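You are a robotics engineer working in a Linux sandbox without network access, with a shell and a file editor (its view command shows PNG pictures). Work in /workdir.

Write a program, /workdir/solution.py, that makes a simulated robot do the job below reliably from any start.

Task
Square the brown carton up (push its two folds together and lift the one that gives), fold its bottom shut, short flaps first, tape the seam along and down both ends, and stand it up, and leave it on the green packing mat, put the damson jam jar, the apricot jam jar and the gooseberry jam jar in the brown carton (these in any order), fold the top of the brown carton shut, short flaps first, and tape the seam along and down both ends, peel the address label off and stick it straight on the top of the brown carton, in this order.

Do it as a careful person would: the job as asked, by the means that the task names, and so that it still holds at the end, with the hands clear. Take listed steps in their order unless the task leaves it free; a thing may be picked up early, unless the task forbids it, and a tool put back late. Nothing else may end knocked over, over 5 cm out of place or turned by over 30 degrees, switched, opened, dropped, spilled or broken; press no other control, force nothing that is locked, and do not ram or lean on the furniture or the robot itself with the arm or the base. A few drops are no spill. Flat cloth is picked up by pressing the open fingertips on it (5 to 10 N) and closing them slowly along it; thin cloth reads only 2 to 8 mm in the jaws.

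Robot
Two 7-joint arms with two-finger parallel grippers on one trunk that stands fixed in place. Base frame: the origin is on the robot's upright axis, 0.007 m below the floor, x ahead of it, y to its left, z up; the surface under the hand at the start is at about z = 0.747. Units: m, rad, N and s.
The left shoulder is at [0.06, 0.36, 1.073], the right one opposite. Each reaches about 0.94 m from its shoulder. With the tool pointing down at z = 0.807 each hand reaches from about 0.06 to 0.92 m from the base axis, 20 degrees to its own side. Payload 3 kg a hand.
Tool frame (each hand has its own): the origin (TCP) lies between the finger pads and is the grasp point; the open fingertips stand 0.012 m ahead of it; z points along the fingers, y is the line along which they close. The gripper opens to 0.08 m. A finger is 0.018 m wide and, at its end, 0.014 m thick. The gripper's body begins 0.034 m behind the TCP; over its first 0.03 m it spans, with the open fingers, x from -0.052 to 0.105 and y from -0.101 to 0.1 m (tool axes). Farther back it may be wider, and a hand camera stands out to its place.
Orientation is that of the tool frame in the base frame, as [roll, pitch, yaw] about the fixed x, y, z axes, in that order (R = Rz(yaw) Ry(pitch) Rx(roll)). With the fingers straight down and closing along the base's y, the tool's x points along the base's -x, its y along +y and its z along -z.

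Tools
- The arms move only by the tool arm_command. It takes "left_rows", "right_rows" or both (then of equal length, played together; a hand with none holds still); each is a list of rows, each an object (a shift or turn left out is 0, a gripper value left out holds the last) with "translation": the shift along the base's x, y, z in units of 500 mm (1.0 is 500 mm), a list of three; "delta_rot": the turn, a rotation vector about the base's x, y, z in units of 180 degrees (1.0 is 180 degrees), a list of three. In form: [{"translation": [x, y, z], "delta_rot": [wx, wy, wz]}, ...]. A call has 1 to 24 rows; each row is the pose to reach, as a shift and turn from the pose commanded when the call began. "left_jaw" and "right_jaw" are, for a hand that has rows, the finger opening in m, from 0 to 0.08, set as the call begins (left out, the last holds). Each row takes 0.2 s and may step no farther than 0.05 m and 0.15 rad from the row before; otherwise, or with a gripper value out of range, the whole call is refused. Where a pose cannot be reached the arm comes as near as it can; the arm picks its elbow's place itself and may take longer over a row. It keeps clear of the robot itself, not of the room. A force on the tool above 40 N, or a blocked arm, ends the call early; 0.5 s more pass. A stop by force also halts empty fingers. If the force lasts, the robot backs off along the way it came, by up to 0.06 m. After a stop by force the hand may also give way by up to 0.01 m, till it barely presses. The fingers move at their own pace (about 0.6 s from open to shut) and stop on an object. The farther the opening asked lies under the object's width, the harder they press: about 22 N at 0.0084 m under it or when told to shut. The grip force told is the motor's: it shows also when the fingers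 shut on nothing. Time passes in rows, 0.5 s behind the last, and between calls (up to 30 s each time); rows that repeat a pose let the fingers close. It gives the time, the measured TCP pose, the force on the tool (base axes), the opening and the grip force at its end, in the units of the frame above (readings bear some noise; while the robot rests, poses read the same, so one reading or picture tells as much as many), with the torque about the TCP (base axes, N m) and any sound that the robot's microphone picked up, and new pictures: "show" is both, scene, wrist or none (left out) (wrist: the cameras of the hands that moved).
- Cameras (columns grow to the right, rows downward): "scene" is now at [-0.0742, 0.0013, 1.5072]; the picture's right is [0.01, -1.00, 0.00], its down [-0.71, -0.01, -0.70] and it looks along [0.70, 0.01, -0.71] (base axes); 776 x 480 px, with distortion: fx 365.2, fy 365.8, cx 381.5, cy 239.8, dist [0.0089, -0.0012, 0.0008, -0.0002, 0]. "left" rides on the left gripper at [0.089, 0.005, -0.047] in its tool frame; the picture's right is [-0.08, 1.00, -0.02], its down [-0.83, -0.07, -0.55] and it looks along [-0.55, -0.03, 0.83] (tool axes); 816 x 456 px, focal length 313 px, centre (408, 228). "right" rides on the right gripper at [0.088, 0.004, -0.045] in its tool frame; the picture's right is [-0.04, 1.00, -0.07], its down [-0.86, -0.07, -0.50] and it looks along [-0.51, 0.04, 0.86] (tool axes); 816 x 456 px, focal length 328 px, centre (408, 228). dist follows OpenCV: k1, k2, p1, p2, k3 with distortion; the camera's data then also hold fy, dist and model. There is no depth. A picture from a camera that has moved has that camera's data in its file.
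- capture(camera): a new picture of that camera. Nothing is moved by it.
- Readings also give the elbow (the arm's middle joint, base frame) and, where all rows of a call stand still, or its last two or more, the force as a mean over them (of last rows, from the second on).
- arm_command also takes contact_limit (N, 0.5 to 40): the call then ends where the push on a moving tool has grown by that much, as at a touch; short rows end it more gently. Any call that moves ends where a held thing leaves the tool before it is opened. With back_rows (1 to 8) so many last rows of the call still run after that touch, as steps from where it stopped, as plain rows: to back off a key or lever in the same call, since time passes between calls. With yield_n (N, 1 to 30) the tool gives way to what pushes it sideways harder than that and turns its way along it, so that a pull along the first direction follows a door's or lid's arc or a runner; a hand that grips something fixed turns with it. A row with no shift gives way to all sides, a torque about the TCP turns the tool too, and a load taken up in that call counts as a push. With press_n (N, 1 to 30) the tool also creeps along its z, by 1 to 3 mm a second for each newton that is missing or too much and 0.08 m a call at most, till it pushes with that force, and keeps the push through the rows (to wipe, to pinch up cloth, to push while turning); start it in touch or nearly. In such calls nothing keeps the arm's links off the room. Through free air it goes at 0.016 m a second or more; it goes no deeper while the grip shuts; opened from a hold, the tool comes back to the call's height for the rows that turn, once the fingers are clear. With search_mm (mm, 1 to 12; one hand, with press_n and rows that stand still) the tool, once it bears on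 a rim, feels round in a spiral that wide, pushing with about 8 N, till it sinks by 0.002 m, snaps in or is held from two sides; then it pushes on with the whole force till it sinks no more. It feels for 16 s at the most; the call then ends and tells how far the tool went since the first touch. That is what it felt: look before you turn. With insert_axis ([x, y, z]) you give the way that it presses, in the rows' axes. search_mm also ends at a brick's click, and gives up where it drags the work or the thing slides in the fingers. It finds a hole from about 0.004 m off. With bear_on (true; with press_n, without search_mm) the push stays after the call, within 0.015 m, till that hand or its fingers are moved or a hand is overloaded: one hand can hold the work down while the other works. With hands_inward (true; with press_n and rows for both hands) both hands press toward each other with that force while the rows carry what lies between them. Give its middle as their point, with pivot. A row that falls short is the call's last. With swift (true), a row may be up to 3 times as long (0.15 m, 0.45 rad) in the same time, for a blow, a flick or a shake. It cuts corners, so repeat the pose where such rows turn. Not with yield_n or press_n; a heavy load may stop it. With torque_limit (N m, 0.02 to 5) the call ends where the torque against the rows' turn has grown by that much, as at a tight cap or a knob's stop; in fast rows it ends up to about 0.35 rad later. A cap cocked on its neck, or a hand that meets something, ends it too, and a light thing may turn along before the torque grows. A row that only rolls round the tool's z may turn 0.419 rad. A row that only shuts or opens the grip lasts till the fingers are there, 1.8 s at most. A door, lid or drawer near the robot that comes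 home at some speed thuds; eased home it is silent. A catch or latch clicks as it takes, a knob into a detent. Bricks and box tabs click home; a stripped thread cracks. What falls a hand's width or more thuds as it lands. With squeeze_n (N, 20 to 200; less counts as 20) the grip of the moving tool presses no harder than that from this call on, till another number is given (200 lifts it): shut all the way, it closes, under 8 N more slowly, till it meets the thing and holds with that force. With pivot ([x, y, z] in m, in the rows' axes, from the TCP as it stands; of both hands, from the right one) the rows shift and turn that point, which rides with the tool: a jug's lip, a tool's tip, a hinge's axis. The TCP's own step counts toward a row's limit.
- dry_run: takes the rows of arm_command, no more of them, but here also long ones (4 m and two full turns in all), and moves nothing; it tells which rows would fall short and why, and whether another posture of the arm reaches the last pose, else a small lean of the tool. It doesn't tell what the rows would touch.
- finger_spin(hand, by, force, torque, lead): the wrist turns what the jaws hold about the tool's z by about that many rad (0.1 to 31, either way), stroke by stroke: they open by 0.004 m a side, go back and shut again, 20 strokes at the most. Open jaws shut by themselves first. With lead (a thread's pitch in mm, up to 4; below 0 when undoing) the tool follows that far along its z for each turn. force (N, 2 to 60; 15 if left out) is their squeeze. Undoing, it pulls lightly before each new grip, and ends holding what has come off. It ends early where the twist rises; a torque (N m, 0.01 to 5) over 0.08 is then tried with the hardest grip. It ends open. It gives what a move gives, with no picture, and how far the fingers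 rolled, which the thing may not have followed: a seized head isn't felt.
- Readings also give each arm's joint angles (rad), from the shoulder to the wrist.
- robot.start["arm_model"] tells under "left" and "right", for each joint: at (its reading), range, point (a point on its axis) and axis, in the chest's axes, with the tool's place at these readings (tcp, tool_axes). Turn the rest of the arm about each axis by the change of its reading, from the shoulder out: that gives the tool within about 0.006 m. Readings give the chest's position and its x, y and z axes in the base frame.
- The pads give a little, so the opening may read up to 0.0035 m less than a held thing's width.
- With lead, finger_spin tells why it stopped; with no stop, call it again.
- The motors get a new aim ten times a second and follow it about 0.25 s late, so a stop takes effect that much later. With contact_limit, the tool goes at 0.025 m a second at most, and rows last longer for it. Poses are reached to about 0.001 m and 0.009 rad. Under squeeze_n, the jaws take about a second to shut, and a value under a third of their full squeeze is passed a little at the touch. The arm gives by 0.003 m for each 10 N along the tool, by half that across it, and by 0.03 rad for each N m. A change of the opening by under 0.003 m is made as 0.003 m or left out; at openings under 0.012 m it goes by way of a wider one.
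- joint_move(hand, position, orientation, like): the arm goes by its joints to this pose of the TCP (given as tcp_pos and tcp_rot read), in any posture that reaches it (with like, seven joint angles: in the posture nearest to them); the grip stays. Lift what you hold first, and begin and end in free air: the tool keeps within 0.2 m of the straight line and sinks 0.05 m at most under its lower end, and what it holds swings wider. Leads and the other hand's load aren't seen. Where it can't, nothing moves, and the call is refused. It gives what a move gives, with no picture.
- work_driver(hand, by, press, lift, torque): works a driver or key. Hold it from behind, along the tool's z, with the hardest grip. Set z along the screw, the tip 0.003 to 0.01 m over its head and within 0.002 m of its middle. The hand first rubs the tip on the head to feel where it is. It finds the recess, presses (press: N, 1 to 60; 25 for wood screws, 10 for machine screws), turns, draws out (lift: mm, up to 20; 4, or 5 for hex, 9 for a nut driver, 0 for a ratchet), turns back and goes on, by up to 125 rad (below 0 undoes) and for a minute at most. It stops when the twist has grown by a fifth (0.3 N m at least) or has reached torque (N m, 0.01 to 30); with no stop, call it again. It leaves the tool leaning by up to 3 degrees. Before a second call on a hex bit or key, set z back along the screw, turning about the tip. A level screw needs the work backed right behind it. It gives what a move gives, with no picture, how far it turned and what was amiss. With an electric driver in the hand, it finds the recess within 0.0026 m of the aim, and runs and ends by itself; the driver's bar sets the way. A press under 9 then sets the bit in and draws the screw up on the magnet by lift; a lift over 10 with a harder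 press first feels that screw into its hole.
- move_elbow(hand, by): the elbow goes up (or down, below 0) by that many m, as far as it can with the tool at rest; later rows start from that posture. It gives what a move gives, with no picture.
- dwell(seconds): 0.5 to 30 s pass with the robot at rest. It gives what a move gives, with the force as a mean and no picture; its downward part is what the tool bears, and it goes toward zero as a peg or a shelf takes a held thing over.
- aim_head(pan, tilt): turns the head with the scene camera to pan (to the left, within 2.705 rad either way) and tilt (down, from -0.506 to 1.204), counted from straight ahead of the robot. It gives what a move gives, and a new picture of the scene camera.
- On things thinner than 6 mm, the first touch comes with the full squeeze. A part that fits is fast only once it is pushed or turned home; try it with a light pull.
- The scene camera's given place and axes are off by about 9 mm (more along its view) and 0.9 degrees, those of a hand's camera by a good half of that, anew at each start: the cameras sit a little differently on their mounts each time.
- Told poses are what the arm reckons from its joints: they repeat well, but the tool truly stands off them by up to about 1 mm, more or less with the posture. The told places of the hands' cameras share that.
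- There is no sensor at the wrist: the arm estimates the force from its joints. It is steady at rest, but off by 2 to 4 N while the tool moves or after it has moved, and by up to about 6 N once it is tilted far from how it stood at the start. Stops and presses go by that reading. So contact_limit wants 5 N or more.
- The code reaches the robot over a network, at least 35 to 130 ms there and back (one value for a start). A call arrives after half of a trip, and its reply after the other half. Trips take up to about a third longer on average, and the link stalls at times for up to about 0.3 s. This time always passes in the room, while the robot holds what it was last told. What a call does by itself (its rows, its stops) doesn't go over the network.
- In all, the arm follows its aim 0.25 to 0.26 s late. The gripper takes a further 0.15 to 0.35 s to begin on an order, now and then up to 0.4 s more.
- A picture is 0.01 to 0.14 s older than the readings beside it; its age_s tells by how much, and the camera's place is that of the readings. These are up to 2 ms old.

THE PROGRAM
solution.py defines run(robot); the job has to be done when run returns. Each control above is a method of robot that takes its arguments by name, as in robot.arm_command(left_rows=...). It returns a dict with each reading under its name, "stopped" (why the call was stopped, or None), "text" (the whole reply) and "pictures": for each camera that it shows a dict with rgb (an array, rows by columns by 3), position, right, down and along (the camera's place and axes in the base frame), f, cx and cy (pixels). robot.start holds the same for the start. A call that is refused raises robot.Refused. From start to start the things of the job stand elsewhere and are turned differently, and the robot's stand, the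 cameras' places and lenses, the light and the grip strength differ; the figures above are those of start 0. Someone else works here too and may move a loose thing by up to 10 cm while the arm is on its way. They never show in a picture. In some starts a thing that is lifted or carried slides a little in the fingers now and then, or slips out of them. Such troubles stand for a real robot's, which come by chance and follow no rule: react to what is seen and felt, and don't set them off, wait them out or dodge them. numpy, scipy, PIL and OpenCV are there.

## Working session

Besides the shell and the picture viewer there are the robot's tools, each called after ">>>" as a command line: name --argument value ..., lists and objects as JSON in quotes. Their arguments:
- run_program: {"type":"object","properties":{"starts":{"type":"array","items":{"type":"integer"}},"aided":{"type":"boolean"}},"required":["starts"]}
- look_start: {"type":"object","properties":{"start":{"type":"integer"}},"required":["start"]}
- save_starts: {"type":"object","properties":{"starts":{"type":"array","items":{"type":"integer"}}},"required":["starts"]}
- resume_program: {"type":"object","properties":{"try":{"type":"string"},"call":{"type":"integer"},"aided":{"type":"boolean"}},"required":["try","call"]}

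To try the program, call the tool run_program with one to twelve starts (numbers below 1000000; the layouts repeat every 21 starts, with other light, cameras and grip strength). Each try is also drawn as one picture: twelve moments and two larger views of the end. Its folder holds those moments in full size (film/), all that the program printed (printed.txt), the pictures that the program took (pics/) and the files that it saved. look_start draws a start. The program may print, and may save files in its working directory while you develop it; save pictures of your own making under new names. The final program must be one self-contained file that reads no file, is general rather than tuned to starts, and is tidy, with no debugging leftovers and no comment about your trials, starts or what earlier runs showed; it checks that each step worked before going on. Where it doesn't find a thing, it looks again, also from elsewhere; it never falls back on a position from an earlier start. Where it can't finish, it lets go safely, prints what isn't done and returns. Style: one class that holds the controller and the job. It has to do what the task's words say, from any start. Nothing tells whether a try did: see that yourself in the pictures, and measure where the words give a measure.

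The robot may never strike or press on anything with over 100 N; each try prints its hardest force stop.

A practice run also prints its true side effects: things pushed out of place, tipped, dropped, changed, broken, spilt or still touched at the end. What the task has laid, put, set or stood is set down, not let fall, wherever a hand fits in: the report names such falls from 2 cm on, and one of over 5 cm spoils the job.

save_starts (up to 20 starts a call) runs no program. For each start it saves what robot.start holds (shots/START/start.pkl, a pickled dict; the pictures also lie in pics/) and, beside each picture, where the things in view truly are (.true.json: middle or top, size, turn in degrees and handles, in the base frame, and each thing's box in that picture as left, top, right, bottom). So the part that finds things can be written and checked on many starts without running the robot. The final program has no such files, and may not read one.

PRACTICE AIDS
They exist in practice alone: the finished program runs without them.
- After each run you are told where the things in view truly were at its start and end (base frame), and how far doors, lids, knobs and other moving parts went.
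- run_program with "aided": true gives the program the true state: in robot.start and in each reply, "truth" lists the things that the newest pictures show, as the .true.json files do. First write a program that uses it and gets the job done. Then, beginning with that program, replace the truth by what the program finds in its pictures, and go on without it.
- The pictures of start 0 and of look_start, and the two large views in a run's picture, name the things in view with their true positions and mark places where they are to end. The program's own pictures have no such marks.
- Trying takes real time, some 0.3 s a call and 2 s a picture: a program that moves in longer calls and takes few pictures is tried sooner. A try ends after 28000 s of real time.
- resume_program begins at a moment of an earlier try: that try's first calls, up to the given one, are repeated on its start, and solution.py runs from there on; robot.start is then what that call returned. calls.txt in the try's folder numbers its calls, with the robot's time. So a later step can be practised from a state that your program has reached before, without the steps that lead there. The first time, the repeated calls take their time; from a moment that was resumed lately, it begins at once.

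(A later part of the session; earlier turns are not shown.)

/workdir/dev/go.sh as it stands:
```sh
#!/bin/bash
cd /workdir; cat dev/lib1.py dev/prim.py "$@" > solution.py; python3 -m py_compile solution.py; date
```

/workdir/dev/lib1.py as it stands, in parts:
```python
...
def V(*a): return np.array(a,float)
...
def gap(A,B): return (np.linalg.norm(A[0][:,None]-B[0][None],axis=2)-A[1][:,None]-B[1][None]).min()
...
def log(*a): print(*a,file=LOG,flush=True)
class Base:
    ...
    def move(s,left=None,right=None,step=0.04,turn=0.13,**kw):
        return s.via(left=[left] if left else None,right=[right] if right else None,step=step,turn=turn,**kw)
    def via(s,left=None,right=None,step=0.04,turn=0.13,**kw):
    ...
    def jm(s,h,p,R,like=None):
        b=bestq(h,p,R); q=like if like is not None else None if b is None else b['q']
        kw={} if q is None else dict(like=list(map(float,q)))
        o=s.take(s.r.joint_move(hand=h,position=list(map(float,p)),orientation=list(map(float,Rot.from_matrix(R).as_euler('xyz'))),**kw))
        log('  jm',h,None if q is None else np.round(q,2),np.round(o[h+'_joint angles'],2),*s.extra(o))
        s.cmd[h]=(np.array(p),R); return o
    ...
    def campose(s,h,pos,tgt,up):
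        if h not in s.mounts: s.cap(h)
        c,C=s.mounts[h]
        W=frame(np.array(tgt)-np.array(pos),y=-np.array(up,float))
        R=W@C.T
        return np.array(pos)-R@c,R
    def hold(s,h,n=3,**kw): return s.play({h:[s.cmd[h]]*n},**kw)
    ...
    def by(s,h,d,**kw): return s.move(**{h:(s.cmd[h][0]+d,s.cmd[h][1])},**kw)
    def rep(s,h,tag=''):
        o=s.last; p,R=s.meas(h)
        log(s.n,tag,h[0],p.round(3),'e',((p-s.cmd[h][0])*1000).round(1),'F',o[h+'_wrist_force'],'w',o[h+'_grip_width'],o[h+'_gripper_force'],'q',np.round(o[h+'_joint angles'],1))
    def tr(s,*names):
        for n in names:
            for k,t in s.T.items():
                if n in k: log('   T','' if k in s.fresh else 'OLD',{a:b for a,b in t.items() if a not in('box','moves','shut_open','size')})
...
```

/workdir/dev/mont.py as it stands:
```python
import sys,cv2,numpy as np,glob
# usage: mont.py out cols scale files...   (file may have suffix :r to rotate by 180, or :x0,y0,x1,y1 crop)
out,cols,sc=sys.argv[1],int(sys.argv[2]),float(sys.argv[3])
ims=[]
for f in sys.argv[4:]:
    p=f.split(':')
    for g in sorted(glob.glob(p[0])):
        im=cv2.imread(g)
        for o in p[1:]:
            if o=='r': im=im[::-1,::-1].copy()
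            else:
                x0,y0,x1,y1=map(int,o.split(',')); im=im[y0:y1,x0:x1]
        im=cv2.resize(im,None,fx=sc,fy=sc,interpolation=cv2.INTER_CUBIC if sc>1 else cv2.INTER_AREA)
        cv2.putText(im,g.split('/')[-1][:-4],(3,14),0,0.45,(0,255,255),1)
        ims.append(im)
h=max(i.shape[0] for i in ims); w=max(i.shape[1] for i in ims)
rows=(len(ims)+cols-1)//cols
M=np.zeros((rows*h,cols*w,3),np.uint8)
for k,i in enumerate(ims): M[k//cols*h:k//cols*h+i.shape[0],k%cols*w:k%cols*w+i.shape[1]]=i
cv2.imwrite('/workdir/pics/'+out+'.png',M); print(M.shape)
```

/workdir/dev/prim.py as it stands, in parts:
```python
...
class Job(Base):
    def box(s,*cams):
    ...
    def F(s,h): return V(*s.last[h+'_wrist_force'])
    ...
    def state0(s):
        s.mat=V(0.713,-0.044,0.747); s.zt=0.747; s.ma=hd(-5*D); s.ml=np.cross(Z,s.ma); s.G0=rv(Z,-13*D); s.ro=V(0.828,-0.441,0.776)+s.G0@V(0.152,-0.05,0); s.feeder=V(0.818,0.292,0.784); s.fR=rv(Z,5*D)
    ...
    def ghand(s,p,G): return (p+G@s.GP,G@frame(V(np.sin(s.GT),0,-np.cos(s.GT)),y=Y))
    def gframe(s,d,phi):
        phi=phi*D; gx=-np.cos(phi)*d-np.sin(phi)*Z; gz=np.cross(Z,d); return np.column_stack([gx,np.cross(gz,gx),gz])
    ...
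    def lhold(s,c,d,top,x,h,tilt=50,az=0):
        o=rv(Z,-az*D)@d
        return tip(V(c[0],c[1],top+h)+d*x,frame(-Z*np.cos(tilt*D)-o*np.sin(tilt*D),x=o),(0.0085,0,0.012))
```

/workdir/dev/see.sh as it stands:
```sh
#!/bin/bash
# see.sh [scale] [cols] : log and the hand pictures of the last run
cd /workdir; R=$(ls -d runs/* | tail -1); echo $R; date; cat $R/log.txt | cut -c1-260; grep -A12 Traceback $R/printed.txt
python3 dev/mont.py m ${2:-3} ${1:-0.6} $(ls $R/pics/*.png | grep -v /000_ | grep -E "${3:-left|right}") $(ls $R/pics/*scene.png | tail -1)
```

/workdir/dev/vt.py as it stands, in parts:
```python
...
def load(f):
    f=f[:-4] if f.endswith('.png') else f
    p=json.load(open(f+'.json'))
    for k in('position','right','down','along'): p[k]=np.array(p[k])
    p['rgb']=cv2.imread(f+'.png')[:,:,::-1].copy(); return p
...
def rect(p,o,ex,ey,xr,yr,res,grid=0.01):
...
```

View /workdir/pics/m.png

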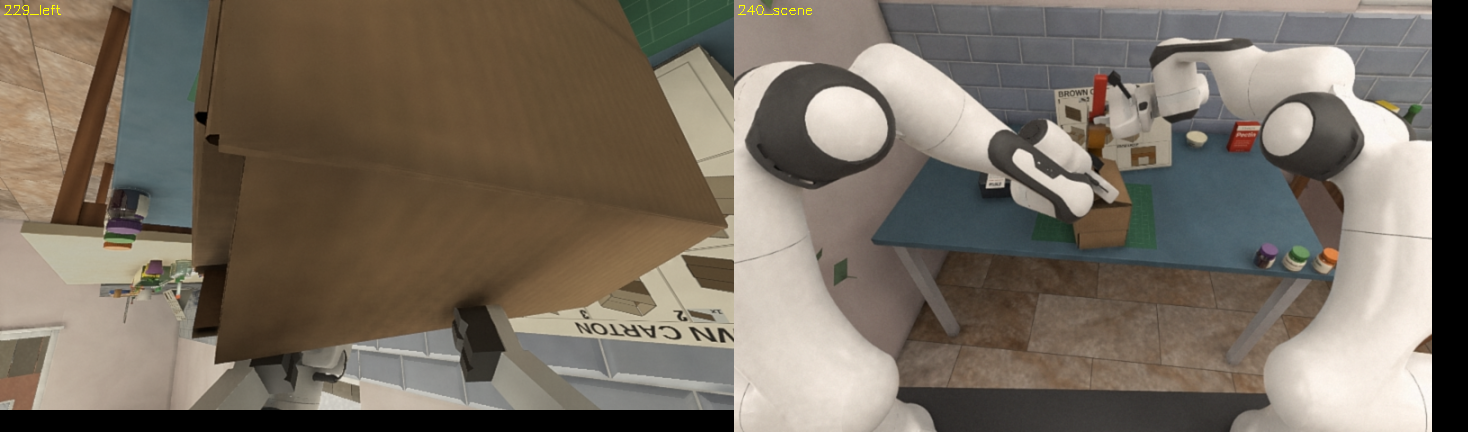

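```bash
cd /workdir && cat > dev/e7.py <<'EOF'
def run(robot):
    s=Job(robot); s.state0(); zt=s.zt
    c=V(0.661,-0.04,0.866); top=0.916; d=-X
    H=lambda h: s.lhold(c,d,top,0.072,h,42,28)
    s.jm('left',*H(0.07)); s.move(left=H(0.04),left_jaw=0.058)
    for h in (0.01,0.003,-0.001,-0.004,-0.007):
        s.move(left=H(h),step=0.006,left_jaw=0.044); s.rep('left','hold')
        if s.F('left')[2]>20: break
    s.box('left','scene')
    def g(x,h,ph): return s.ghand(V(c[0],c[1],top+h)+d*x,s.gframe(d,ph))
    s.via(right=[s.ghand(V(0.85,-0.28,1.0),s.gframe(d,30)),g(-0.135,0.05,85)],step=0.03,turn=0.1)
    s.move(right=g(-0.135,-0.05,85),step=0.015); s.hold('right'); s.rep('right'); s.box(); s.tr('gun')
    for x,h,ph in [(-0.12,-0.05,85),(-0.112,-0.05,85),(-0.104,-0.05,85),(-0.104,-0.03,85),(-0.104,-0.01,85),(-0.102,0.004,82),(-0.095,0.01,78),(-0.08,0.01,72),(-0.05,0.01,70),(-0.02,0.01,70),(0,0.01,70)]:
        s.move(right=g(x,h,ph),step=0.004); s.rep('right','%g %g'%(x,h))
    s.box(); s.tr('gun','tape')
EOF
dev/go.sh dev/e7.py
```

```text
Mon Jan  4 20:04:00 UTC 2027
```

>>> resume_program --try "026_start0" --call 183 --aided true

```text
start 0: the program ran to its end; ended at 368 s after 26 calls; force stops 0; side effects: jam carton back bottom is still touched; jam carton front bottom is still touched; jam gun is still touched; picture: runs/028_start0/film.png
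truly, at the start (base frame, m): brown carton middle [0.743, -0.018, 0.749], turned -99.0 degrees; green packing mat top [0.713, -0.044, 0.747], turned -95.0 degrees; damson jam jar middle [0.518, -0.104, 0.779], turned 65.0 degrees; brown carton inside top [0.701, -0.011, 0.82], turned -99.0 degrees; apricot jam jar middle [0.553, -0.331, 0.779], turned 151.0 degrees; gooseberry jam jar middle [0.771, -0.297, 0.779], turned -94.0 degrees; address label middle [0.778, 0.288, 0.822], turned -85.0 degrees; brown carton right bottom flap middle [0.636, -0.173, 0.751], turned to -0.0 degrees (shut 90.0, open 0.0); brown carton back bottom flap middle [0.637, -0.142, 0.757], turned to 0.0 degrees (shut 90.0, open 0.0); brown carton right wall middle [0.715, -0.186, 0.751], turned to 2.0 degrees (shut 90.0, open 0.0); brown carton back wall middle [0.72, -0.156, 0.757], turned to 178.0 degrees (shut 90.0, open 0.0); brown carton left bottom flap middle [0.669, 0.025, 0.755], turned to 0.0 degrees (shut 90.0, open 0.0); label feeder middle [0.818, 0.292, 0.784], turned -85.0 degrees; brown carton front bottom flap middle [0.66, -0.004, 0.749], turned to 0.0 degrees (shut 90.0, open 0.0); brown carton left wall middle [0.748, 0.012, 0.755], turned to 2.0 degrees (shut 90.0, open 0.0); brown carton back top flap middle [0.803, -0.17, 0.757], turned to 0.0 degrees (shut 90.0, open 0.0)
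truly, at the end (base frame, m): brown carton middle [0.664, 0.034, 0.866], turned 180.0 degrees; damson jam jar middle [0.503, -0.508, 0.779], turned 31.0 degrees; apricot jam jar middle [0.488, -0.667, 0.779], turned 151.0 degrees; gooseberry jam jar middle [0.495, -0.588, 0.779], turned -125.0 degrees; brown carton right bottom flap middle [0.594, -0.04, 0.907], turned to 95.8 degrees (shut 90.0, open 0.0); red tape gun middle [0.658, -0.038, 1.085], turned 3.0 degrees; brown carton right wall middle [0.559, -0.038, 0.866], turned to 87.6 degrees (shut 90.0, open 0.0); brown carton back bottom flap middle [0.658, -0.074, 0.914], turned to 90.5 degrees (shut 90.0, open 0.0); brown carton front bottom flap middle [0.663, -0.002, 0.914], turned to 90.5 degrees (shut 90.0, open 0.0); brown carton back wall middle [0.658, -0.11, 0.866], turned to 92.4 degrees (shut 90.0, open 0.0); brown carton right top flap middle [0.559, -0.038, 0.786], turned to -0.0 degrees (shut 90.0, open 0.0); brown carton back top flap middle [0.658, -0.11, 0.782], turned to -0.2 degrees (shut 90.0, open 0.0); leaflet middle [1.016, -0.114, 0.88], turned -80.0 degrees
truly, parts that move: brown carton right bottom flap turns from 90 (shut) to 0 (open) degrees: -0 at the start, -0 to 95.8 on the way, 95.8 at the end; brown carton back bottom flap turns from 90 (shut) to 0 (open) degrees: 0 at the start, 0 to 90.5 on the way, 90.5 at the end; brown carton right wall turns from 90 (shut) to 0 (open) degrees: 2 at the start, 2 to 87.6 on the way, 87.6 at the end; brown carton back wall turns from 90 (shut) to 0 (open) degrees: 178 at the start, 92.4 to 178 on the way, 92.4 at the end; brown carton left bottom flap turns from 90 (shut) to 0 (open) degrees: 0 at the start, 0 to 96.2 on the way, 96.2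 at the end; brown carton front bottom flap turns from 90 (shut) to 0 (open) degrees: 0 at the start, 0 to 90.5 on the way, 90.5 at the end; brown carton left wall turns from 90 (shut) to 0 (open) degrees: 2 at the start, 2 to 87.2 on the way, 87.2 at the end; brown carton back top flap turns from 90 (shut) to 0 (open) degrees: 0 at the start, -0.4 to 0 on the way, -0.2 at the end
```

```bash
cd /workdir && dev/see.sh 0.9 2 left
```

```text
runs/028_start0
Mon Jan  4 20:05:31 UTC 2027
  jm left [ 1.18  0.31 -0.54  2.23  0.01 -0.08  0.23] [ 1.17  0.31 -0.53  2.23 -0.01 -0.08  0.24]
3 hold l [ 0.588 -0.04   0.943] e [ 0.  -0.6  2.7] F [-0.1, -1.7, 7.5] w 0.0437 0.2 q [ 1.1  0.4 -0.4  2.2  0.  -0.2  0.3]
4 hold l [ 0.587 -0.04   0.937] e [-0.1 -1.2  3.1] F [0.5, -1.1, 8.1] w 0.0434 0.0 q [ 1.1  0.4 -0.4  2.2  0.  -0.2  0.3]
5 hold l [ 0.588 -0.04   0.933] e [ 0.  -1.1  3.8] F [0.2, 0.3, 10.5] w 0.0431 0.1 q [ 1.   0.5 -0.4  2.2 -0.  -0.2  0.3]
6 hold l [ 0.587 -0.04   0.931] e [-0.1 -1.   4.2] F [1.0, 0.5, 10.6] w 0.0428 0.0 q [ 1.   0.5 -0.4  2.2 -0.  -0.2  0.3]
7 hold l [ 0.587 -0.04   0.931] e [-0.2 -1.   7. ] F [0.2, 1.1, 14.7] w 0.0428 0.0 q [ 1.   0.5 -0.4  2.2  0.  -0.2  0.3]
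9  A bb=90.5 bt=-0.4 bw=92.4 fb=90.5 ft=2.6 lb=96.2 rb=95.8 rt=-0 rw=87.6
   box [ 0.6608 -0.038   0.866 ] l [ 1.  0. -0.] a [-0. -0. -1.] res 0.001
13  r [ 0.813 -0.04   1.055] e [-0.4  0.4  0.4] F [0.0, -0.8, -3.6] w 0.022 22.3 q [-0.   0.9  0.4  1.1  1.1  1.1  1.2]
14  A bb=90.5 bt=-0.3 bw=92.4 fb=90.5 rb=95.8 rt=-0 rw=87.6
   box [ 0.6609 -0.0381  0.866 ] l [ 1.  0. -0.] a [-0. -0. -1.] res 0.001
   T  {'name': 'red tape gun', 'centre': [0.834, -0.038, 1.021], 'yaw': 17.0, 'tilt': 92, 'foot_top_z': [0.862, 1.18], 'handles': [[0.808, -0.04, 1.113]]}
15 -0.12 -0.05 r [ 0.798 -0.039  1.055] e [-0.3  0.7  0.3] F [-0.8, 0.4, -3.5] w 0.022 22.0 q [-0.1  0.8  0.4  1.2  1.1  1.1  1.1]
16 -0.112 -0.05 r [ 0.792 -0.041  1.055] e [ 0.9 -0.8  0.5] F [1.5, 0.1, -4.3] w 0.022 22.5 q [-0.1  0.8  0.4  1.3  1.1  1.1  1.1]
  ! 17 heard: rip
17 -0.104 -0.05 r [ 0.784 -0.04   1.055] e [1.2 0.  0.6] F [3.5, -0.5, -4.2] w 0.0226 21.8 q [-0.1  0.8  0.5  1.3  1.1  1.   1.1]
  ! 18 heard: rip
18 -0.104 -0.03 r [ 0.784 -0.041  1.075] e [ 1.3 -0.8  0.4] F [2.7, -2.3, -5.2] w 0.0226 21.5 q [-0.1  0.8  0.5  1.3  1.1  1.1  1.1]
  ! 19 heard: rip
19 -0.104 -0.01 r [ 0.783 -0.04   1.096] e [0.6 0.4 1.2] F [0.8, -0.2, -3.2] w 0.0226 22.5 q [-0.1  0.7  0.5  1.3  1.1  1.1  1.2]
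  ! 20 heard: rip
20 -0.102 0.004 r [ 0.77  -0.04   1.108] e [-0.5 -0.1 -0.4] F [-0.6, -1.2, -5.0] w 0.022 22.5 q [-0.1  0.7  0.5  1.4  1.1  1.1  1.1]
21 -0.095 0.01 r [ 0.751 -0.04   1.116] e [ 0.2 -0.1  0.8] F [0.0, 0.1, -4.4] w 0.022 22.0 q [-0.1  0.6  0.5  1.5  1.2  1.   1. ]
22 -0.08 0.01 r [ 0.716 -0.04   1.114] e [-0.1  0.3  0.8] F [-1.3, -1.2, -4.3] w 0.022 21.7 q [-0.2  0.5  0.5  1.7  1.3  1.   0.8]
23 -0.05 0.01 r [ 0.679 -0.04   1.113] e [-0.4  0.4  0.2] F [-0.9, -1.0, -3.7] w 0.022 22.0 q [-0.2  0.4  0.6  1.8  1.4  1.   0.7]
24 -0.02 0.01 r [ 0.649 -0.039  1.112] e [-0.3  0.6 -0. ] F [-1.5, -0.4, -3.7] w 0.022 21.9 q [-0.2  0.3  0.6  1.9  1.4  1.   0.7]
  ! 25 heard: snap
25 0 0.01 r [ 0.629 -0.04   1.113] e [-0.1  0.1  0.6] F [1.2, 0.3, -3.7] w 0.022 22.6 q [-0.2  0.2  0.6  2.   1.5  1.   0.7]
26  A bb=90.5 bt=-0.2 bw=92.4 fb=90.5 rb=95.8 rt=-0 rw=87.6
   box [ 0.6609 -0.0381  0.866 ] l [ 1.  0. -0.] a [-0. -0. -1.] res 0.001
   T  {'name': 'red tape gun', 'centre': [0.658, -0.038, 1.085], 'yaw': 3.0, 'tilt': 91, 'foot_top_z': [0.919, 1.251], 'handles': [[0.61, -0.04, 1.167]]}
   T  {'name': 'red tape gun', 'centre': [0.658, -0.038, 1.085], 'yaw': 3.0, 'tilt': 91, 'foot_top_z': [0.919, 1.251], 'handles': [[0.61, -0.04, 1.167]]}
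(432, 1468, 3)
```

View /workdir/pics/m.png

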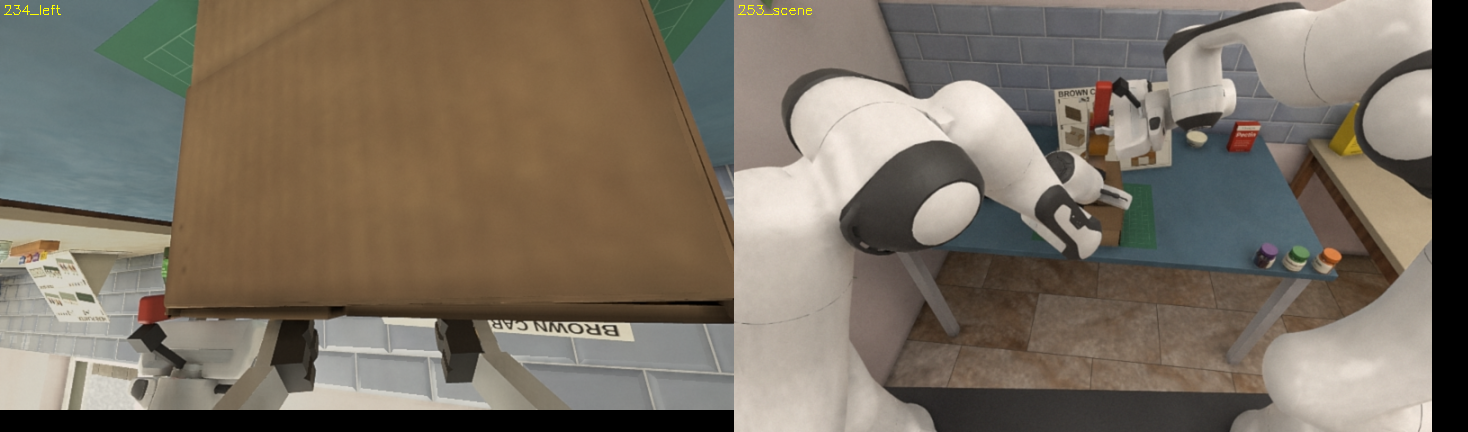

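```bash
cd /workdir
cat > dev/e7.py <<'EOF'
def run(robot):
    s=Job(robot); s.state0(); zt=s.zt
    c=V(0.661,-0.04,0.866); top=0.916; d=-X
    H=lambda h: s.lhold(c,d,top,0.072,h,42,28)
    s.cmd['left']=H(-0.007)
    def g(x,h,ph): return s.ghand(V(c[0],c[1],top+h)+d*x,s.gframe(d,ph))
    for x,h,ph in [(-0.12,-0.055,85),(-0.109,-0.055,85),(-0.109,-0.01,85),(-0.106,-0.002,82),(-0.1,0.003,80),(-0.08,0.004,75),(-0.05,0.004,70),(-0.02,0.004,70),(0.01,0.004,70)]:
        s.move(right=g(x,h,ph),step=0.004); s.rep('right','%g %g'%(x,h))
    s.box(); s.tr('gun','tape')
    s.move(left=H(0.006),step=0.004); s.rep('left'); s.box()
    s.move(left=H(0.03),step=0.004); s.rep('left'); s.box()
    s.by('left',V(-0.03,0.14,0.03)); s.box()
    s.jm('left',*s.campose('left',V(0.78,0.14,1.0),V(0.7,-0.04,0.9),-Z)); s.box('left','scene'); log(list(s.T))
EOF
dev/go.sh dev/e7.py
```

```text
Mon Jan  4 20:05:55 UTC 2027
```

>>> resume_program --try "028_start0" --call 197 --aided true

```text
start 0: the program ran to its end; ended at 376 s after 20 calls; force stops 0; side effects: jam gun is still touched; picture: runs/029_start0/film.png
truly, at the start (base frame, m): brown carton middle [0.743, -0.018, 0.749], turned -99.0 degrees; green packing mat top [0.713, -0.044, 0.747], turned -95.0 degrees; damson jam jar middle [0.518, -0.104, 0.779], turned 65.0 degrees; brown carton inside top [0.701, -0.011, 0.82], turned -99.0 degrees; apricot jam jar middle [0.553, -0.331, 0.779], turned 151.0 degrees; gooseberry jam jar middle [0.771, -0.297, 0.779], turned -94.0 degrees; address label middle [0.778, 0.288, 0.822], turned -85.0 degrees; brown carton right bottom flap middle [0.636, -0.173, 0.751], turned to -0.0 degrees (shut 90.0, open 0.0); brown carton back bottom flap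 middle [0.637, -0.142, 0.757], turned to 0.0 degrees (shut 90.0, open 0.0); brown carton right wall middle [0.715, -0.186, 0.751], turned to 2.0 degrees (shut 90.0, open 0.0); brown carton back wall middle [0.72, -0.156, 0.757], turned to 178.0 degrees (shut 90.0, open 0.0); brown carton left bottom flap middle [0.669, 0.025, 0.755], turned to 0.0 degrees (shut 90.0, open 0.0); label feeder middle [0.818, 0.292, 0.784], turned -85.0 degrees; brown carton front bottom flap middle [0.66, -0.004, 0.749], turned to 0.0 degrees (shut 90.0, open 0.0); brown carton left wall middle [0.748, 0.012, 0.755], turned to 2.0 degrees (shut 90.0, open 0.0); brown carton back top flap middle [0.803, -0.17, 0.757], turned to 0.0 degrees (shut 90.0, open 0.0)
truly, at the end (base frame, m): brown carton middle [0.664, 0.034, 0.866], turned 180.0 degrees; damson jam jar middle [0.503, -0.508, 0.779], turned 31.0 degrees; brown carton inside top [0.663, -0.038, 0.908], turned 180.0 degrees; apricot jam jar middle [0.488, -0.667, 0.779], turned 151.0 degrees; gooseberry jam jar middle [0.495, -0.588, 0.779], turned -125.0 degrees; address label middle [0.778, 0.288, 0.822], turned -85.0 degrees; red tape gun middle [0.648, -0.038, 1.079], turned 5.0 degrees; brown carton front bottom flap middle [0.663, -0.001, 0.914], turned to 90.5 degrees (shut 90.0, open 0.0); brown carton left bottom flap middle [0.727, -0.036, 0.906], turned to 96.2 degrees (shut 90.0, open 0.0); brown carton left wall middle [0.762, -0.038, 0.866], turned to 87.6 degrees (shut 90.0, open 0.0); brown carton back bottom flap middle [0.658, -0.074, 0.914], turned to 90.5 degrees (shut 90.0, open 0.0); brown carton right bottom flap middle [0.594, -0.039, 0.907], turned to 95.8 degrees (shut 90.0, open 0.0); brown carton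 back wall middle [0.657, -0.109, 0.866], turned to 92.4 degrees (shut 90.0, open 0.0); brown carton left top flap middle [0.762, -0.038, 0.786], turned to 0.0 degrees (shut 90.0, open 0.0); brown carton front top flap middle [0.664, 0.033, 0.782], turned to 1.9 degrees (shut 90.0, open 0.0); brown carton right wall middle [0.559, -0.037, 0.866], turned to 87.6 degrees (shut 90.0, open 0.0)
truly, parts that move: brown carton right bottom flap turns from 90 (shut) to 0 (open) degrees: -0 at the start, -0 to 95.8 on the way, 95.8 at the end; brown carton back bottom flap turns from 90 (shut) to 0 (open) degrees: 0 at the start, 0 to 90.5 on the way, 90.5 at the end; brown carton right wall turns from 90 (shut) to 0 (open) degrees: 2 at the start, 2 to 87.6 on the way, 87.6 at the end; brown carton back wall turns from 90 (shut) to 0 (open) degrees: 178 at the start, 92.4 to 178 on the way, 92.4 at the end; brown carton left bottom flap turns from 90 (shut) to 0 (open) degrees: 0 at the start, 0 to 96.2 on the way, 96.2 at the end; brown carton front bottom flap turns from 90 (shut) to 0 (open) degrees: 0 at the start, 0 to 90.5 on the way, 90.5 at the end; brown carton left wall turns from 90 (shut) to 0 (open) degrees: 2 at the start, 2 to 87.6 on the way, 87.6 at the end; brown carton back top flap turns from 90 (shut) to 0 (open) degrees: 0 at the start, -0.4 to 0 on the way, -0.2 at the end
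```

```bash
cd /workdir && dev/see.sh 1 2 left
```

```text
runs/029_start0
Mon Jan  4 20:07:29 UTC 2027
1 -0.12 -0.055 r [ 0.799 -0.04   1.05 ] e [ 0.4 -0.1  0.3] F [-1.3, 0.4, -3.7] w 0.022 22.4 q [-0.1  0.8  0.4  1.2  1.1  1.1  1.1]
  ! 2 heard: rip
2 -0.109 -0.055 r [ 0.789 -0.04   1.05 ] e [ 1.2 -0.3  1.1] F [2.8, 0.7, -4.3] w 0.022 22.1 q [-0.1  0.8  0.5  1.3  1.1  1.1  1.1]
3 -0.109 -0.01 r [ 0.788 -0.041  1.095] e [ 0.4 -0.8  0.9] F [2.2, -2.6, -3.2] w 0.022 21.7 q [-0.1  0.7  0.5  1.3  1.1  1.1  1.2]
4 -0.106 -0.002 r [ 0.775 -0.04   1.104] e [ 0.  -0.2  0.7] F [-0.1, -0.7, -3.5] w 0.022 22.0 q [-0.1  0.7  0.5  1.4  1.1  1.1  1.1]
  ! 5 heard: rip
5 -0.1 0.003 r [ 0.762 -0.04   1.108] e [ 0.3  0.  -0.3] F [0.1, 0.2, -3.8] w 0.022 22.2 q [-0.1  0.6  0.5  1.4  1.2  1.   1.1]
6 -0.08 0.004 r [ 0.726 -0.04   1.108] e [ 0.1  0.2 -0.3] F [0.1, 0.5, -4.3] w 0.022 22.6 q [-0.2  0.5  0.5  1.6  1.3  1.   0.9]
7 -0.05 0.004 r [ 0.679 -0.04   1.107] e [-0.4 -0.4  0.5] F [-0.7, -0.5, -5.4] w 0.022 22.3 q [-0.2  0.4  0.6  1.8  1.4  1.   0.7]
8 -0.02 0.004 r [ 0.649 -0.04   1.106] e [-0.4 -0.3 -0.1] F [-1.1, -0.5, -4.7] w 0.022 22.1 q [-0.2  0.3  0.6  2.   1.4  1.   0.7]
  ! 9 heard: snap
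9 0.01 0.004 r [ 0.619 -0.04   1.106] e [-0.1 -0.1 -0. ] F [-1.9, -1.2, -3.8] w 0.022 22.0 q [-0.3  0.2  0.6  2.1  1.5  1.   0.6]
10  A bb=90.5 bt=-0.2 bw=92.4 fb=90.5 lb=96.2 rb=95.8 rt=-0 rw=87.6
   box [ 0.6608 -0.0383  0.8659] l [ 1. -0. -0.] a [-0. -0. -1.] res 0.002
   T  {'name': 'red tape gun', 'centre': [0.648, -0.038, 1.079], 'yaw': 5.0, 'tilt': 91, 'foot_top_z': [0.913, 1.245], 'handles': [[0.6, -0.04, 1.161]]}
   T  {'name': 'red tape gun', 'centre': [0.648, -0.038, 1.079], 'yaw': 5.0, 'tilt': 91, 'foot_top_z': [0.913, 1.245], 'handles': [[0.6, -0.04, 1.161]]}
11  l [ 0.587 -0.039  0.936] e [-0.1  0.3 -0.6] F [1.3, 0.2, 1.1] w 0.0434 0.1 q [ 1.1  0.4 -0.4  2.2  0.  -0.2  0.3]
12  A bb=90.5 bt=-0.2 bw=92.4 fb=90.5 lb=96.2 rb=95.8 rt=-0 rw=87.6
   box [ 0.6605 -0.0374  0.8659] l [ 1. -0. -0.] a [-0.  0. -1.] res 0.002
13  l [ 0.587 -0.039  0.96 ] e [-0.1  0.3 -0.1] F [0.5, 1.7, 1.9] w 0.0434 0.1 q [ 1.1  0.4 -0.4  2.2  0.  -0.2  0.2]
14  A bb=90.5 bt=-0.2 bw=92.4 fb=90.5 lb=96.2 rb=95.8 rt=-0 rw=87.6
   box [ 0.6605 -0.0374  0.8659] l [ 1. -0. -0.] a [-0.  0. -1.] res 0.002
16  A bb=90.5 bw=92.4 fb=90.5 ft=1.9 lb=96.2 rb=95.8 rt=-0 rw=87.6
   box [ 0.6606 -0.0375  0.866 ] l [ 1. -0.  0.] a [ 0. -0. -1.] res 0.002
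  jm left [ 0.1   0.81  0.35  1.12  0.28  1.31 -1.65] [ 0.08  0.81  0.38  1.13  0.26  1.3  -1.64]
20  A bb=90.5 bt=-0.2 bw=92.4 fb=90.5 ft=1.9 lb=96.2 lt=0 lw=87.6 rb=95.8 rw=87.6
   box [ 0.6605 -0.0375  0.866 ] l [ 1. -0.  0.] a [ 0. -0. -1.] res 0.002
['brown carton', 'green packing mat', 'damson jam jar', 'brown carton inside', 'apricot jam jar', 'gooseberry jam jar', 'address label', 'brown carton right bottom flap', 'red tape gun', 'brown carton right wall', 'brown carton back bottom flap', 'brown carton
(960, 1632, 3)
```

View /workdir/pics/m.png

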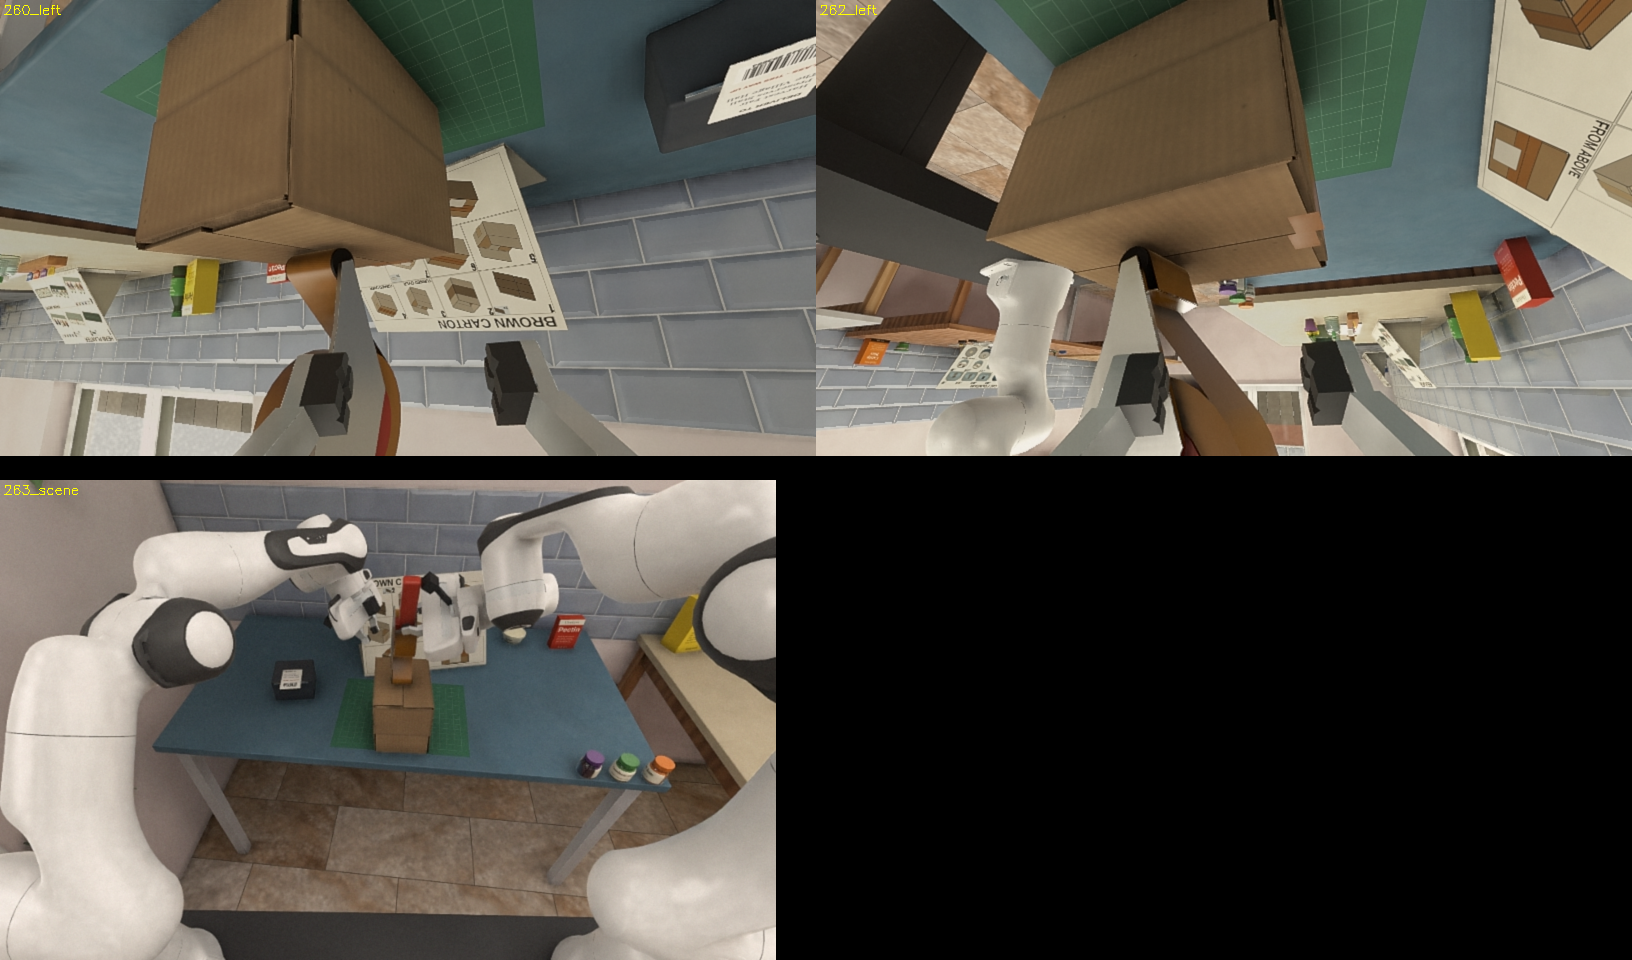

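```bash
cd /workdir && cat > /tmp/r.py <<'EOF'
import sys; sys.path.insert(0,'/workdir/dev')
from vt import *
a=load('runs/029_start0/pics/262_left.png'); b=load('runs/029_start0/pics/260_left.png')
ims=[rect(p,[0.651,-0.04+0.028,0.916],[1,0,0],[0,0,1],(-0.05,0.06),(-0.02,0.09),0.00022) for p in(a,b)]
c=cv2.resize(a['rgb'][100:280,420:560,::-1],None,fx=500/180,fy=500/180,interpolation=cv2.INTER_CUBIC)
cv2.imwrite('pics/m.png',np.hstack([i[:500] for i in ims]+[c[:500]]))
EOF
python3 /tmp/r.py
```

```text
(no output)
```

View /workdir/pics/m.png

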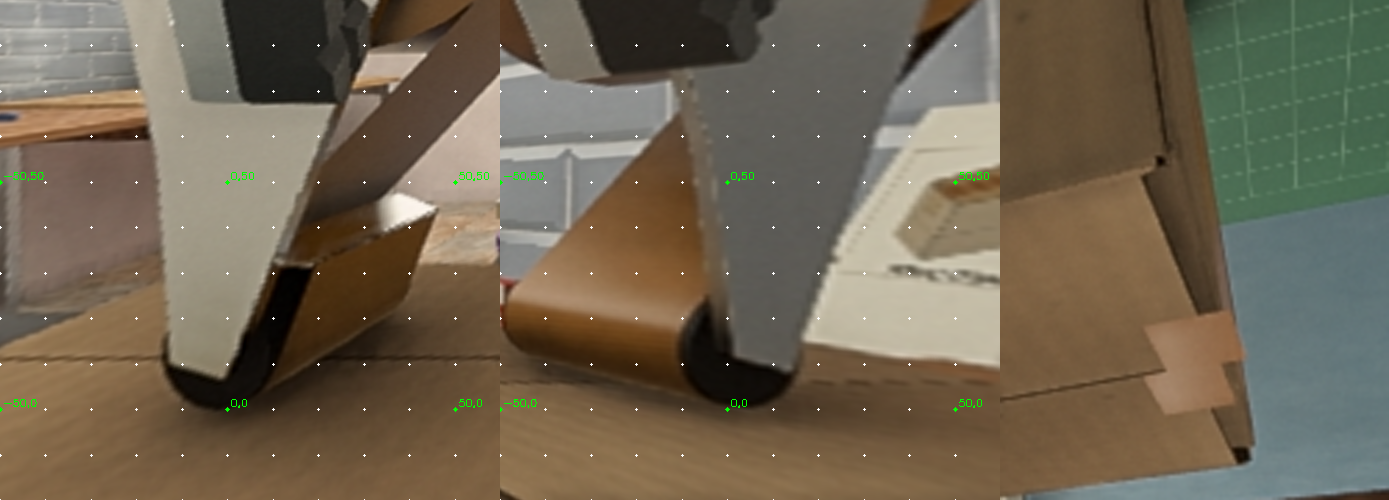

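```bash
cd /workdir && cat > dev/e7.py <<'EOF'
def run(robot):
    s=Job(robot); s.state0(); zt=s.zt
    c=V(0.661,-0.038,0.866); top=0.916; d=-X; s.GP=V(-0.177,0.034,0)
    H=lambda h: s.lhold(c-0.002*Y,d,top,0.072,h,42,28)
    s.cmd['left']=H(-0.007)
    def g(x,h,ph): return s.ghand(V(c[0],c[1],top+h)+d*x,s.gframe(d,ph))
    def go(L):
        for x,h,ph in L:
            o=s.move(right=g(x,h,ph),step=0.004); log(s.n,x,h,ph,s.F('right'),o['right_grip_width'])
    go([(-0.12,-0.055,85),(-0.114,-0.055,85),(-0.111,-0.055,85),(-0.108,-0.055,85),(-0.104,-0.055,85)]+[(-0.104,h,85) for h in(-0.045,-0.035,-0.025,-0.015,-0.005)]+[(-0.103,0.004,83),(-0.1,0.008,80)]+[(x,round(0.008+(x+0.09)*0.04,4),79) for x in np.arange(-0.09,0.011,0.01).round(2)])
    s.move(left=H(0.03),step=0.008); s.by('left',V(-0.03,0.14,0.03))
    s.jm('left',*s.campose('left',V(0.87,0.12,1.0),V(0.74,-0.04,0.89),-Z)); s.box('left')
EOF
dev/go.sh dev/e7.py
```

```text
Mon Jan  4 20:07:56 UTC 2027
```

>>> resume_program --try "028_start0" --call 197 --aided true

```text
start 0: the program crashed; ended at 380 s after 27 calls; force stops 0; side effects: jam gun is still touched; picture: runs/030_start0/film.png
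truly, at the start (base frame, m): brown carton middle [0.743, -0.018, 0.749], turned -99.0 degrees; green packing mat top [0.713, -0.044, 0.747], turned -95.0 degrees; damson jam jar middle [0.518, -0.104, 0.779], turned 65.0 degrees; brown carton inside top [0.701, -0.011, 0.82], turned -99.0 degrees; apricot jam jar middle [0.553, -0.331, 0.779], turned 151.0 degrees; gooseberry jam jar middle [0.771, -0.297, 0.779], turned -94.0 degrees; address label middle [0.778, 0.288, 0.822], turned -85.0 degrees; brown carton right bottom flap middle [0.636, -0.173, 0.751], turned to -0.0 degrees (shut 90.0, open 0.0); brown carton back bottom flap middle [0.637, -0.142, 0.757], turned to 0.0 degrees (shut 90.0, open 0.0); brown carton right wall middle [0.715, -0.186, 0.751], turned to 2.0 degrees (shut 90.0, open 0.0); brown carton back wall middle [0.72, -0.156, 0.757], turned to 178.0 degrees (shut 90.0, open 0.0); brown carton left bottom flap middle [0.669, 0.025, 0.755], turned to 0.0 degrees (shut 90.0, open 0.0); label feeder middle [0.818, 0.292, 0.784], turned -85.0 degrees; brown carton front bottom flap middle [0.66, -0.004, 0.749], turned to 0.0 degrees (shut 90.0, open 0.0); brown carton left wall middle [0.748, 0.012, 0.755], turned to 2.0 degrees (shut 90.0, open 0.0); brown carton back top flap middle [0.803, -0.17, 0.757], turned to 0.0 degrees (shut 90.0, open 0.0)
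truly, at the end (base frame, m): brown carton middle [0.663, 0.034, 0.866], turned 180.0 degrees; damson jam jar middle [0.503, -0.508, 0.779], turned 31.0 degrees; brown carton inside top [0.663, -0.038, 0.908], turned 180.0 degrees; apricot jam jar middle [0.488, -0.667, 0.779], turned 151.0 degrees; gooseberry jam jar middle [0.495, -0.588, 0.779], turned -125.0 degrees; address label middle [0.778, 0.288, 0.822], turned -85.0 degrees; red tape gun middle [0.675, -0.036, 1.076], turned 7.0 degrees; brown carton front bottom flap middle [0.663, -0.002, 0.914], turned to 90.5 degrees (shut 90.0, open 0.0); brown carton right bottom flap middle [0.594, -0.039, 0.906], turned to 95.8 degrees (shut 90.0, open 0.0); brown carton right wall middle [0.559, -0.038, 0.866], turned to 87.6 degrees (shut 90.0, open 0.0); brown carton back bottom flap middle [0.658, -0.074, 0.914], turned to 90.5 degrees (shut 90.0, open 0.0); brown carton front top flap middle [0.663, 0.033, 0.782], turned to 1.9 degrees (shut 90.0, open 0.0); brown carton right top flap middle [0.559, -0.037, 0.786], turned to -0.0 degrees (shut 90.0, open 0.0); brown carton back wall middle [0.658, -0.109, 0.866], turned to 92.4 degrees (shut 90.0, open 0.0); brown carton back top flap middle [0.658, -0.11, 0.782], turned to -0.3 degrees (shut 90.0, open 0.0); label feeder middle [0.818, 0.292, 0.784], turned -85.0 degrees
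truly, parts that move: brown carton right bottom flap turns from 90 (shut) to 0 (open) degrees: -0 at the start, -0 to 95.8 on the way, 95.8 at the end; brown carton back bottom flap turns from 90 (shut) to 0 (open) degrees: 0 at the start, 0 to 90.5 on the way, 90.5 at the end; brown carton right wall turns from 90 (shut) to 0 (open) degrees: 2 at the start, 2 to 87.6 on the way, 87.6 at the end; brown carton back wall turns from 90 (shut) to 0 (open) degrees: 178 at the start, 92.4 to 178 on the way, 92.4 at the end; brown carton left bottom flap turns from 90 (shut) to 0 (open) degrees: 0 at the start, 0 to 0 on the way, 0 at the end; brown carton front bottom flap turns from 90 (shut) to 0 (open) degrees: 0 at the start, 0 to 90.5 on the way, 90.5 at the end; brown carton left wall turns from 90 (shut) to 0 (open) degrees: 2 at the start, 2 to 2 on the way, 2 at the end; brown carton back top flap turns from 90 (shut) to 0 (open) degrees: 0 at the start, -0.3 to 0 on the way, -0.3 at the end
Traceback (most recent call last):
  File "solution.py", line 322, in run
    s.jm('left',*s.campose('left',V(0.87,0.12,1.0),V(0.74,-0.04,0.89),-Z)); s.box('left')
    ~~~~^^^^^^^^^^^^^^^^^^^^^^^^^^^^^^^^^^^^^^^^^^^^^^^^^^^^^^^^^^^^^^^^^^
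  File "solution.py", line 117, in jm
    o=s.take(s.r.joint_move(hand=h,position=list(map(float,p)),orientation=list(map(float,Rot.from_matrix(R).as_euler('xyz'))),**kw))
             ~~~~~~~~~~~~~~^^^^^^^^^^^^^^^^^^^^^^^^^^^^^^^^^^^^^^^^^^^^^^^^^^^^^^^^^^^^^^^^^^^^^^^^^^^^^^^^^^^^^^^^^^^^^^^^^^^^^^^^^
Refused: it found no way there; nothing moved
```

```bash
cd /workdir && dev/see.sh 1 2 left
```

```text
runs/030_start0
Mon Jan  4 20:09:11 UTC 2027
1 -0.12 -0.055 85 [-0.5  1.1 -3.6] 0.022
2 -0.114 -0.055 85 [ 0.   0.4 -4.1] 0.022
3 -0.111 -0.055 85 [ 2.9  0.5 -4.3] 0.022
4 -0.108 -0.055 85 [ 2.8  0.4 -4.5] 0.0223
5 -0.104 -0.055 85 [ 2.9 -1.3 -3.8] 0.0226
  ! 6 heard: rip
6 -0.104 -0.045 85 [ 4.7 -0.7 -5. ] 0.0226
7 -0.104 -0.035 85 [ 2.6 -0.6 -5.3] 0.0226
  ! 8 heard: rip
8 -0.104 -0.025 85 [ 3.1 -1.4 -6.2] 0.0226
  ! 9 heard: rip
9 -0.104 -0.015 85 [ 3.9 -0.9 -4.4] 0.0226
10 -0.104 -0.005 85 [ 3.2  0.6 -5.2] 0.0226
11 -0.103 0.004 83 [ 2.2  0.3 -4.4] 0.0223
12 -0.1 0.008 80 [ 2.2 -0.2 -3.3] 0.0223
  ! 13 heard: rip
13 -0.09 0.008 79 [ 1.1 -0.2  4.4] 0.022
  ! 14 heard: rip
14 -0.08 0.0084 79 [0.6 1.2 4.9] 0.022
15 -0.07 0.0088 79 [-0.5 -0.3  3.5] 0.022
  ! 16 heard: rip
16 -0.06 0.0092 79 [0.1 0.7 3.2] 0.022
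  ! 17 heard: rip
17 -0.05 0.0096 79 [0.2 0.8 3. ] 0.022
18 -0.04 0.01 79 [0.3 0.6 4.3] 0.022
  ! 19 heard: rip
19 -0.03 0.0104 79 [-1.2 -0.5  4. ] 0.022
20 -0.02 0.0108 79 [-0.9 -1.4  0.7] 0.022
  ! 21 heard: rip
21 -0.01 0.0112 79 [ 0.2  0.7 -1.3] 0.022
22 -0.0 0.0116 79 [-1.4 -0.4 -3.5] 0.022
  ! 23 heard: rip
23 0.01 0.012 79 [-1.4 -1.3 -4.2] 0.022
Traceback (most recent call last):
  File "solution.py", line 322, in run
    s.jm('left',*s.campose('left',V(0.87,0.12,1.0),V(0.74,-0.04,0.89),-Z)); s.box('left')
    ~~~~^^^^^^^^^^^^^^^^^^^^^^^^^^^^^^^^^^^^^^^^^^^^^^^^^^^^^^^^^^^^^^^^^^
  File "solution.py", line 117, in jm
    o=s.take(s.r.joint_move(hand=h,position=list(map(float,p)),orientation=list(map(float,Rot.from_matrix(R).as_euler('xyz'))),**kw))
             ~~~~~~~~~~~~~~^^^^^^^^^^^^^^^^^^^^^^^^^^^^^^^^^^^^^^^^^^^^^^^^^^^^^^^^^^^^^^^^^^^^^^^^^^^^^^^^^^^^^^^^^^^^^^^^^^^^^^^^^
(480, 1632, 3)
```

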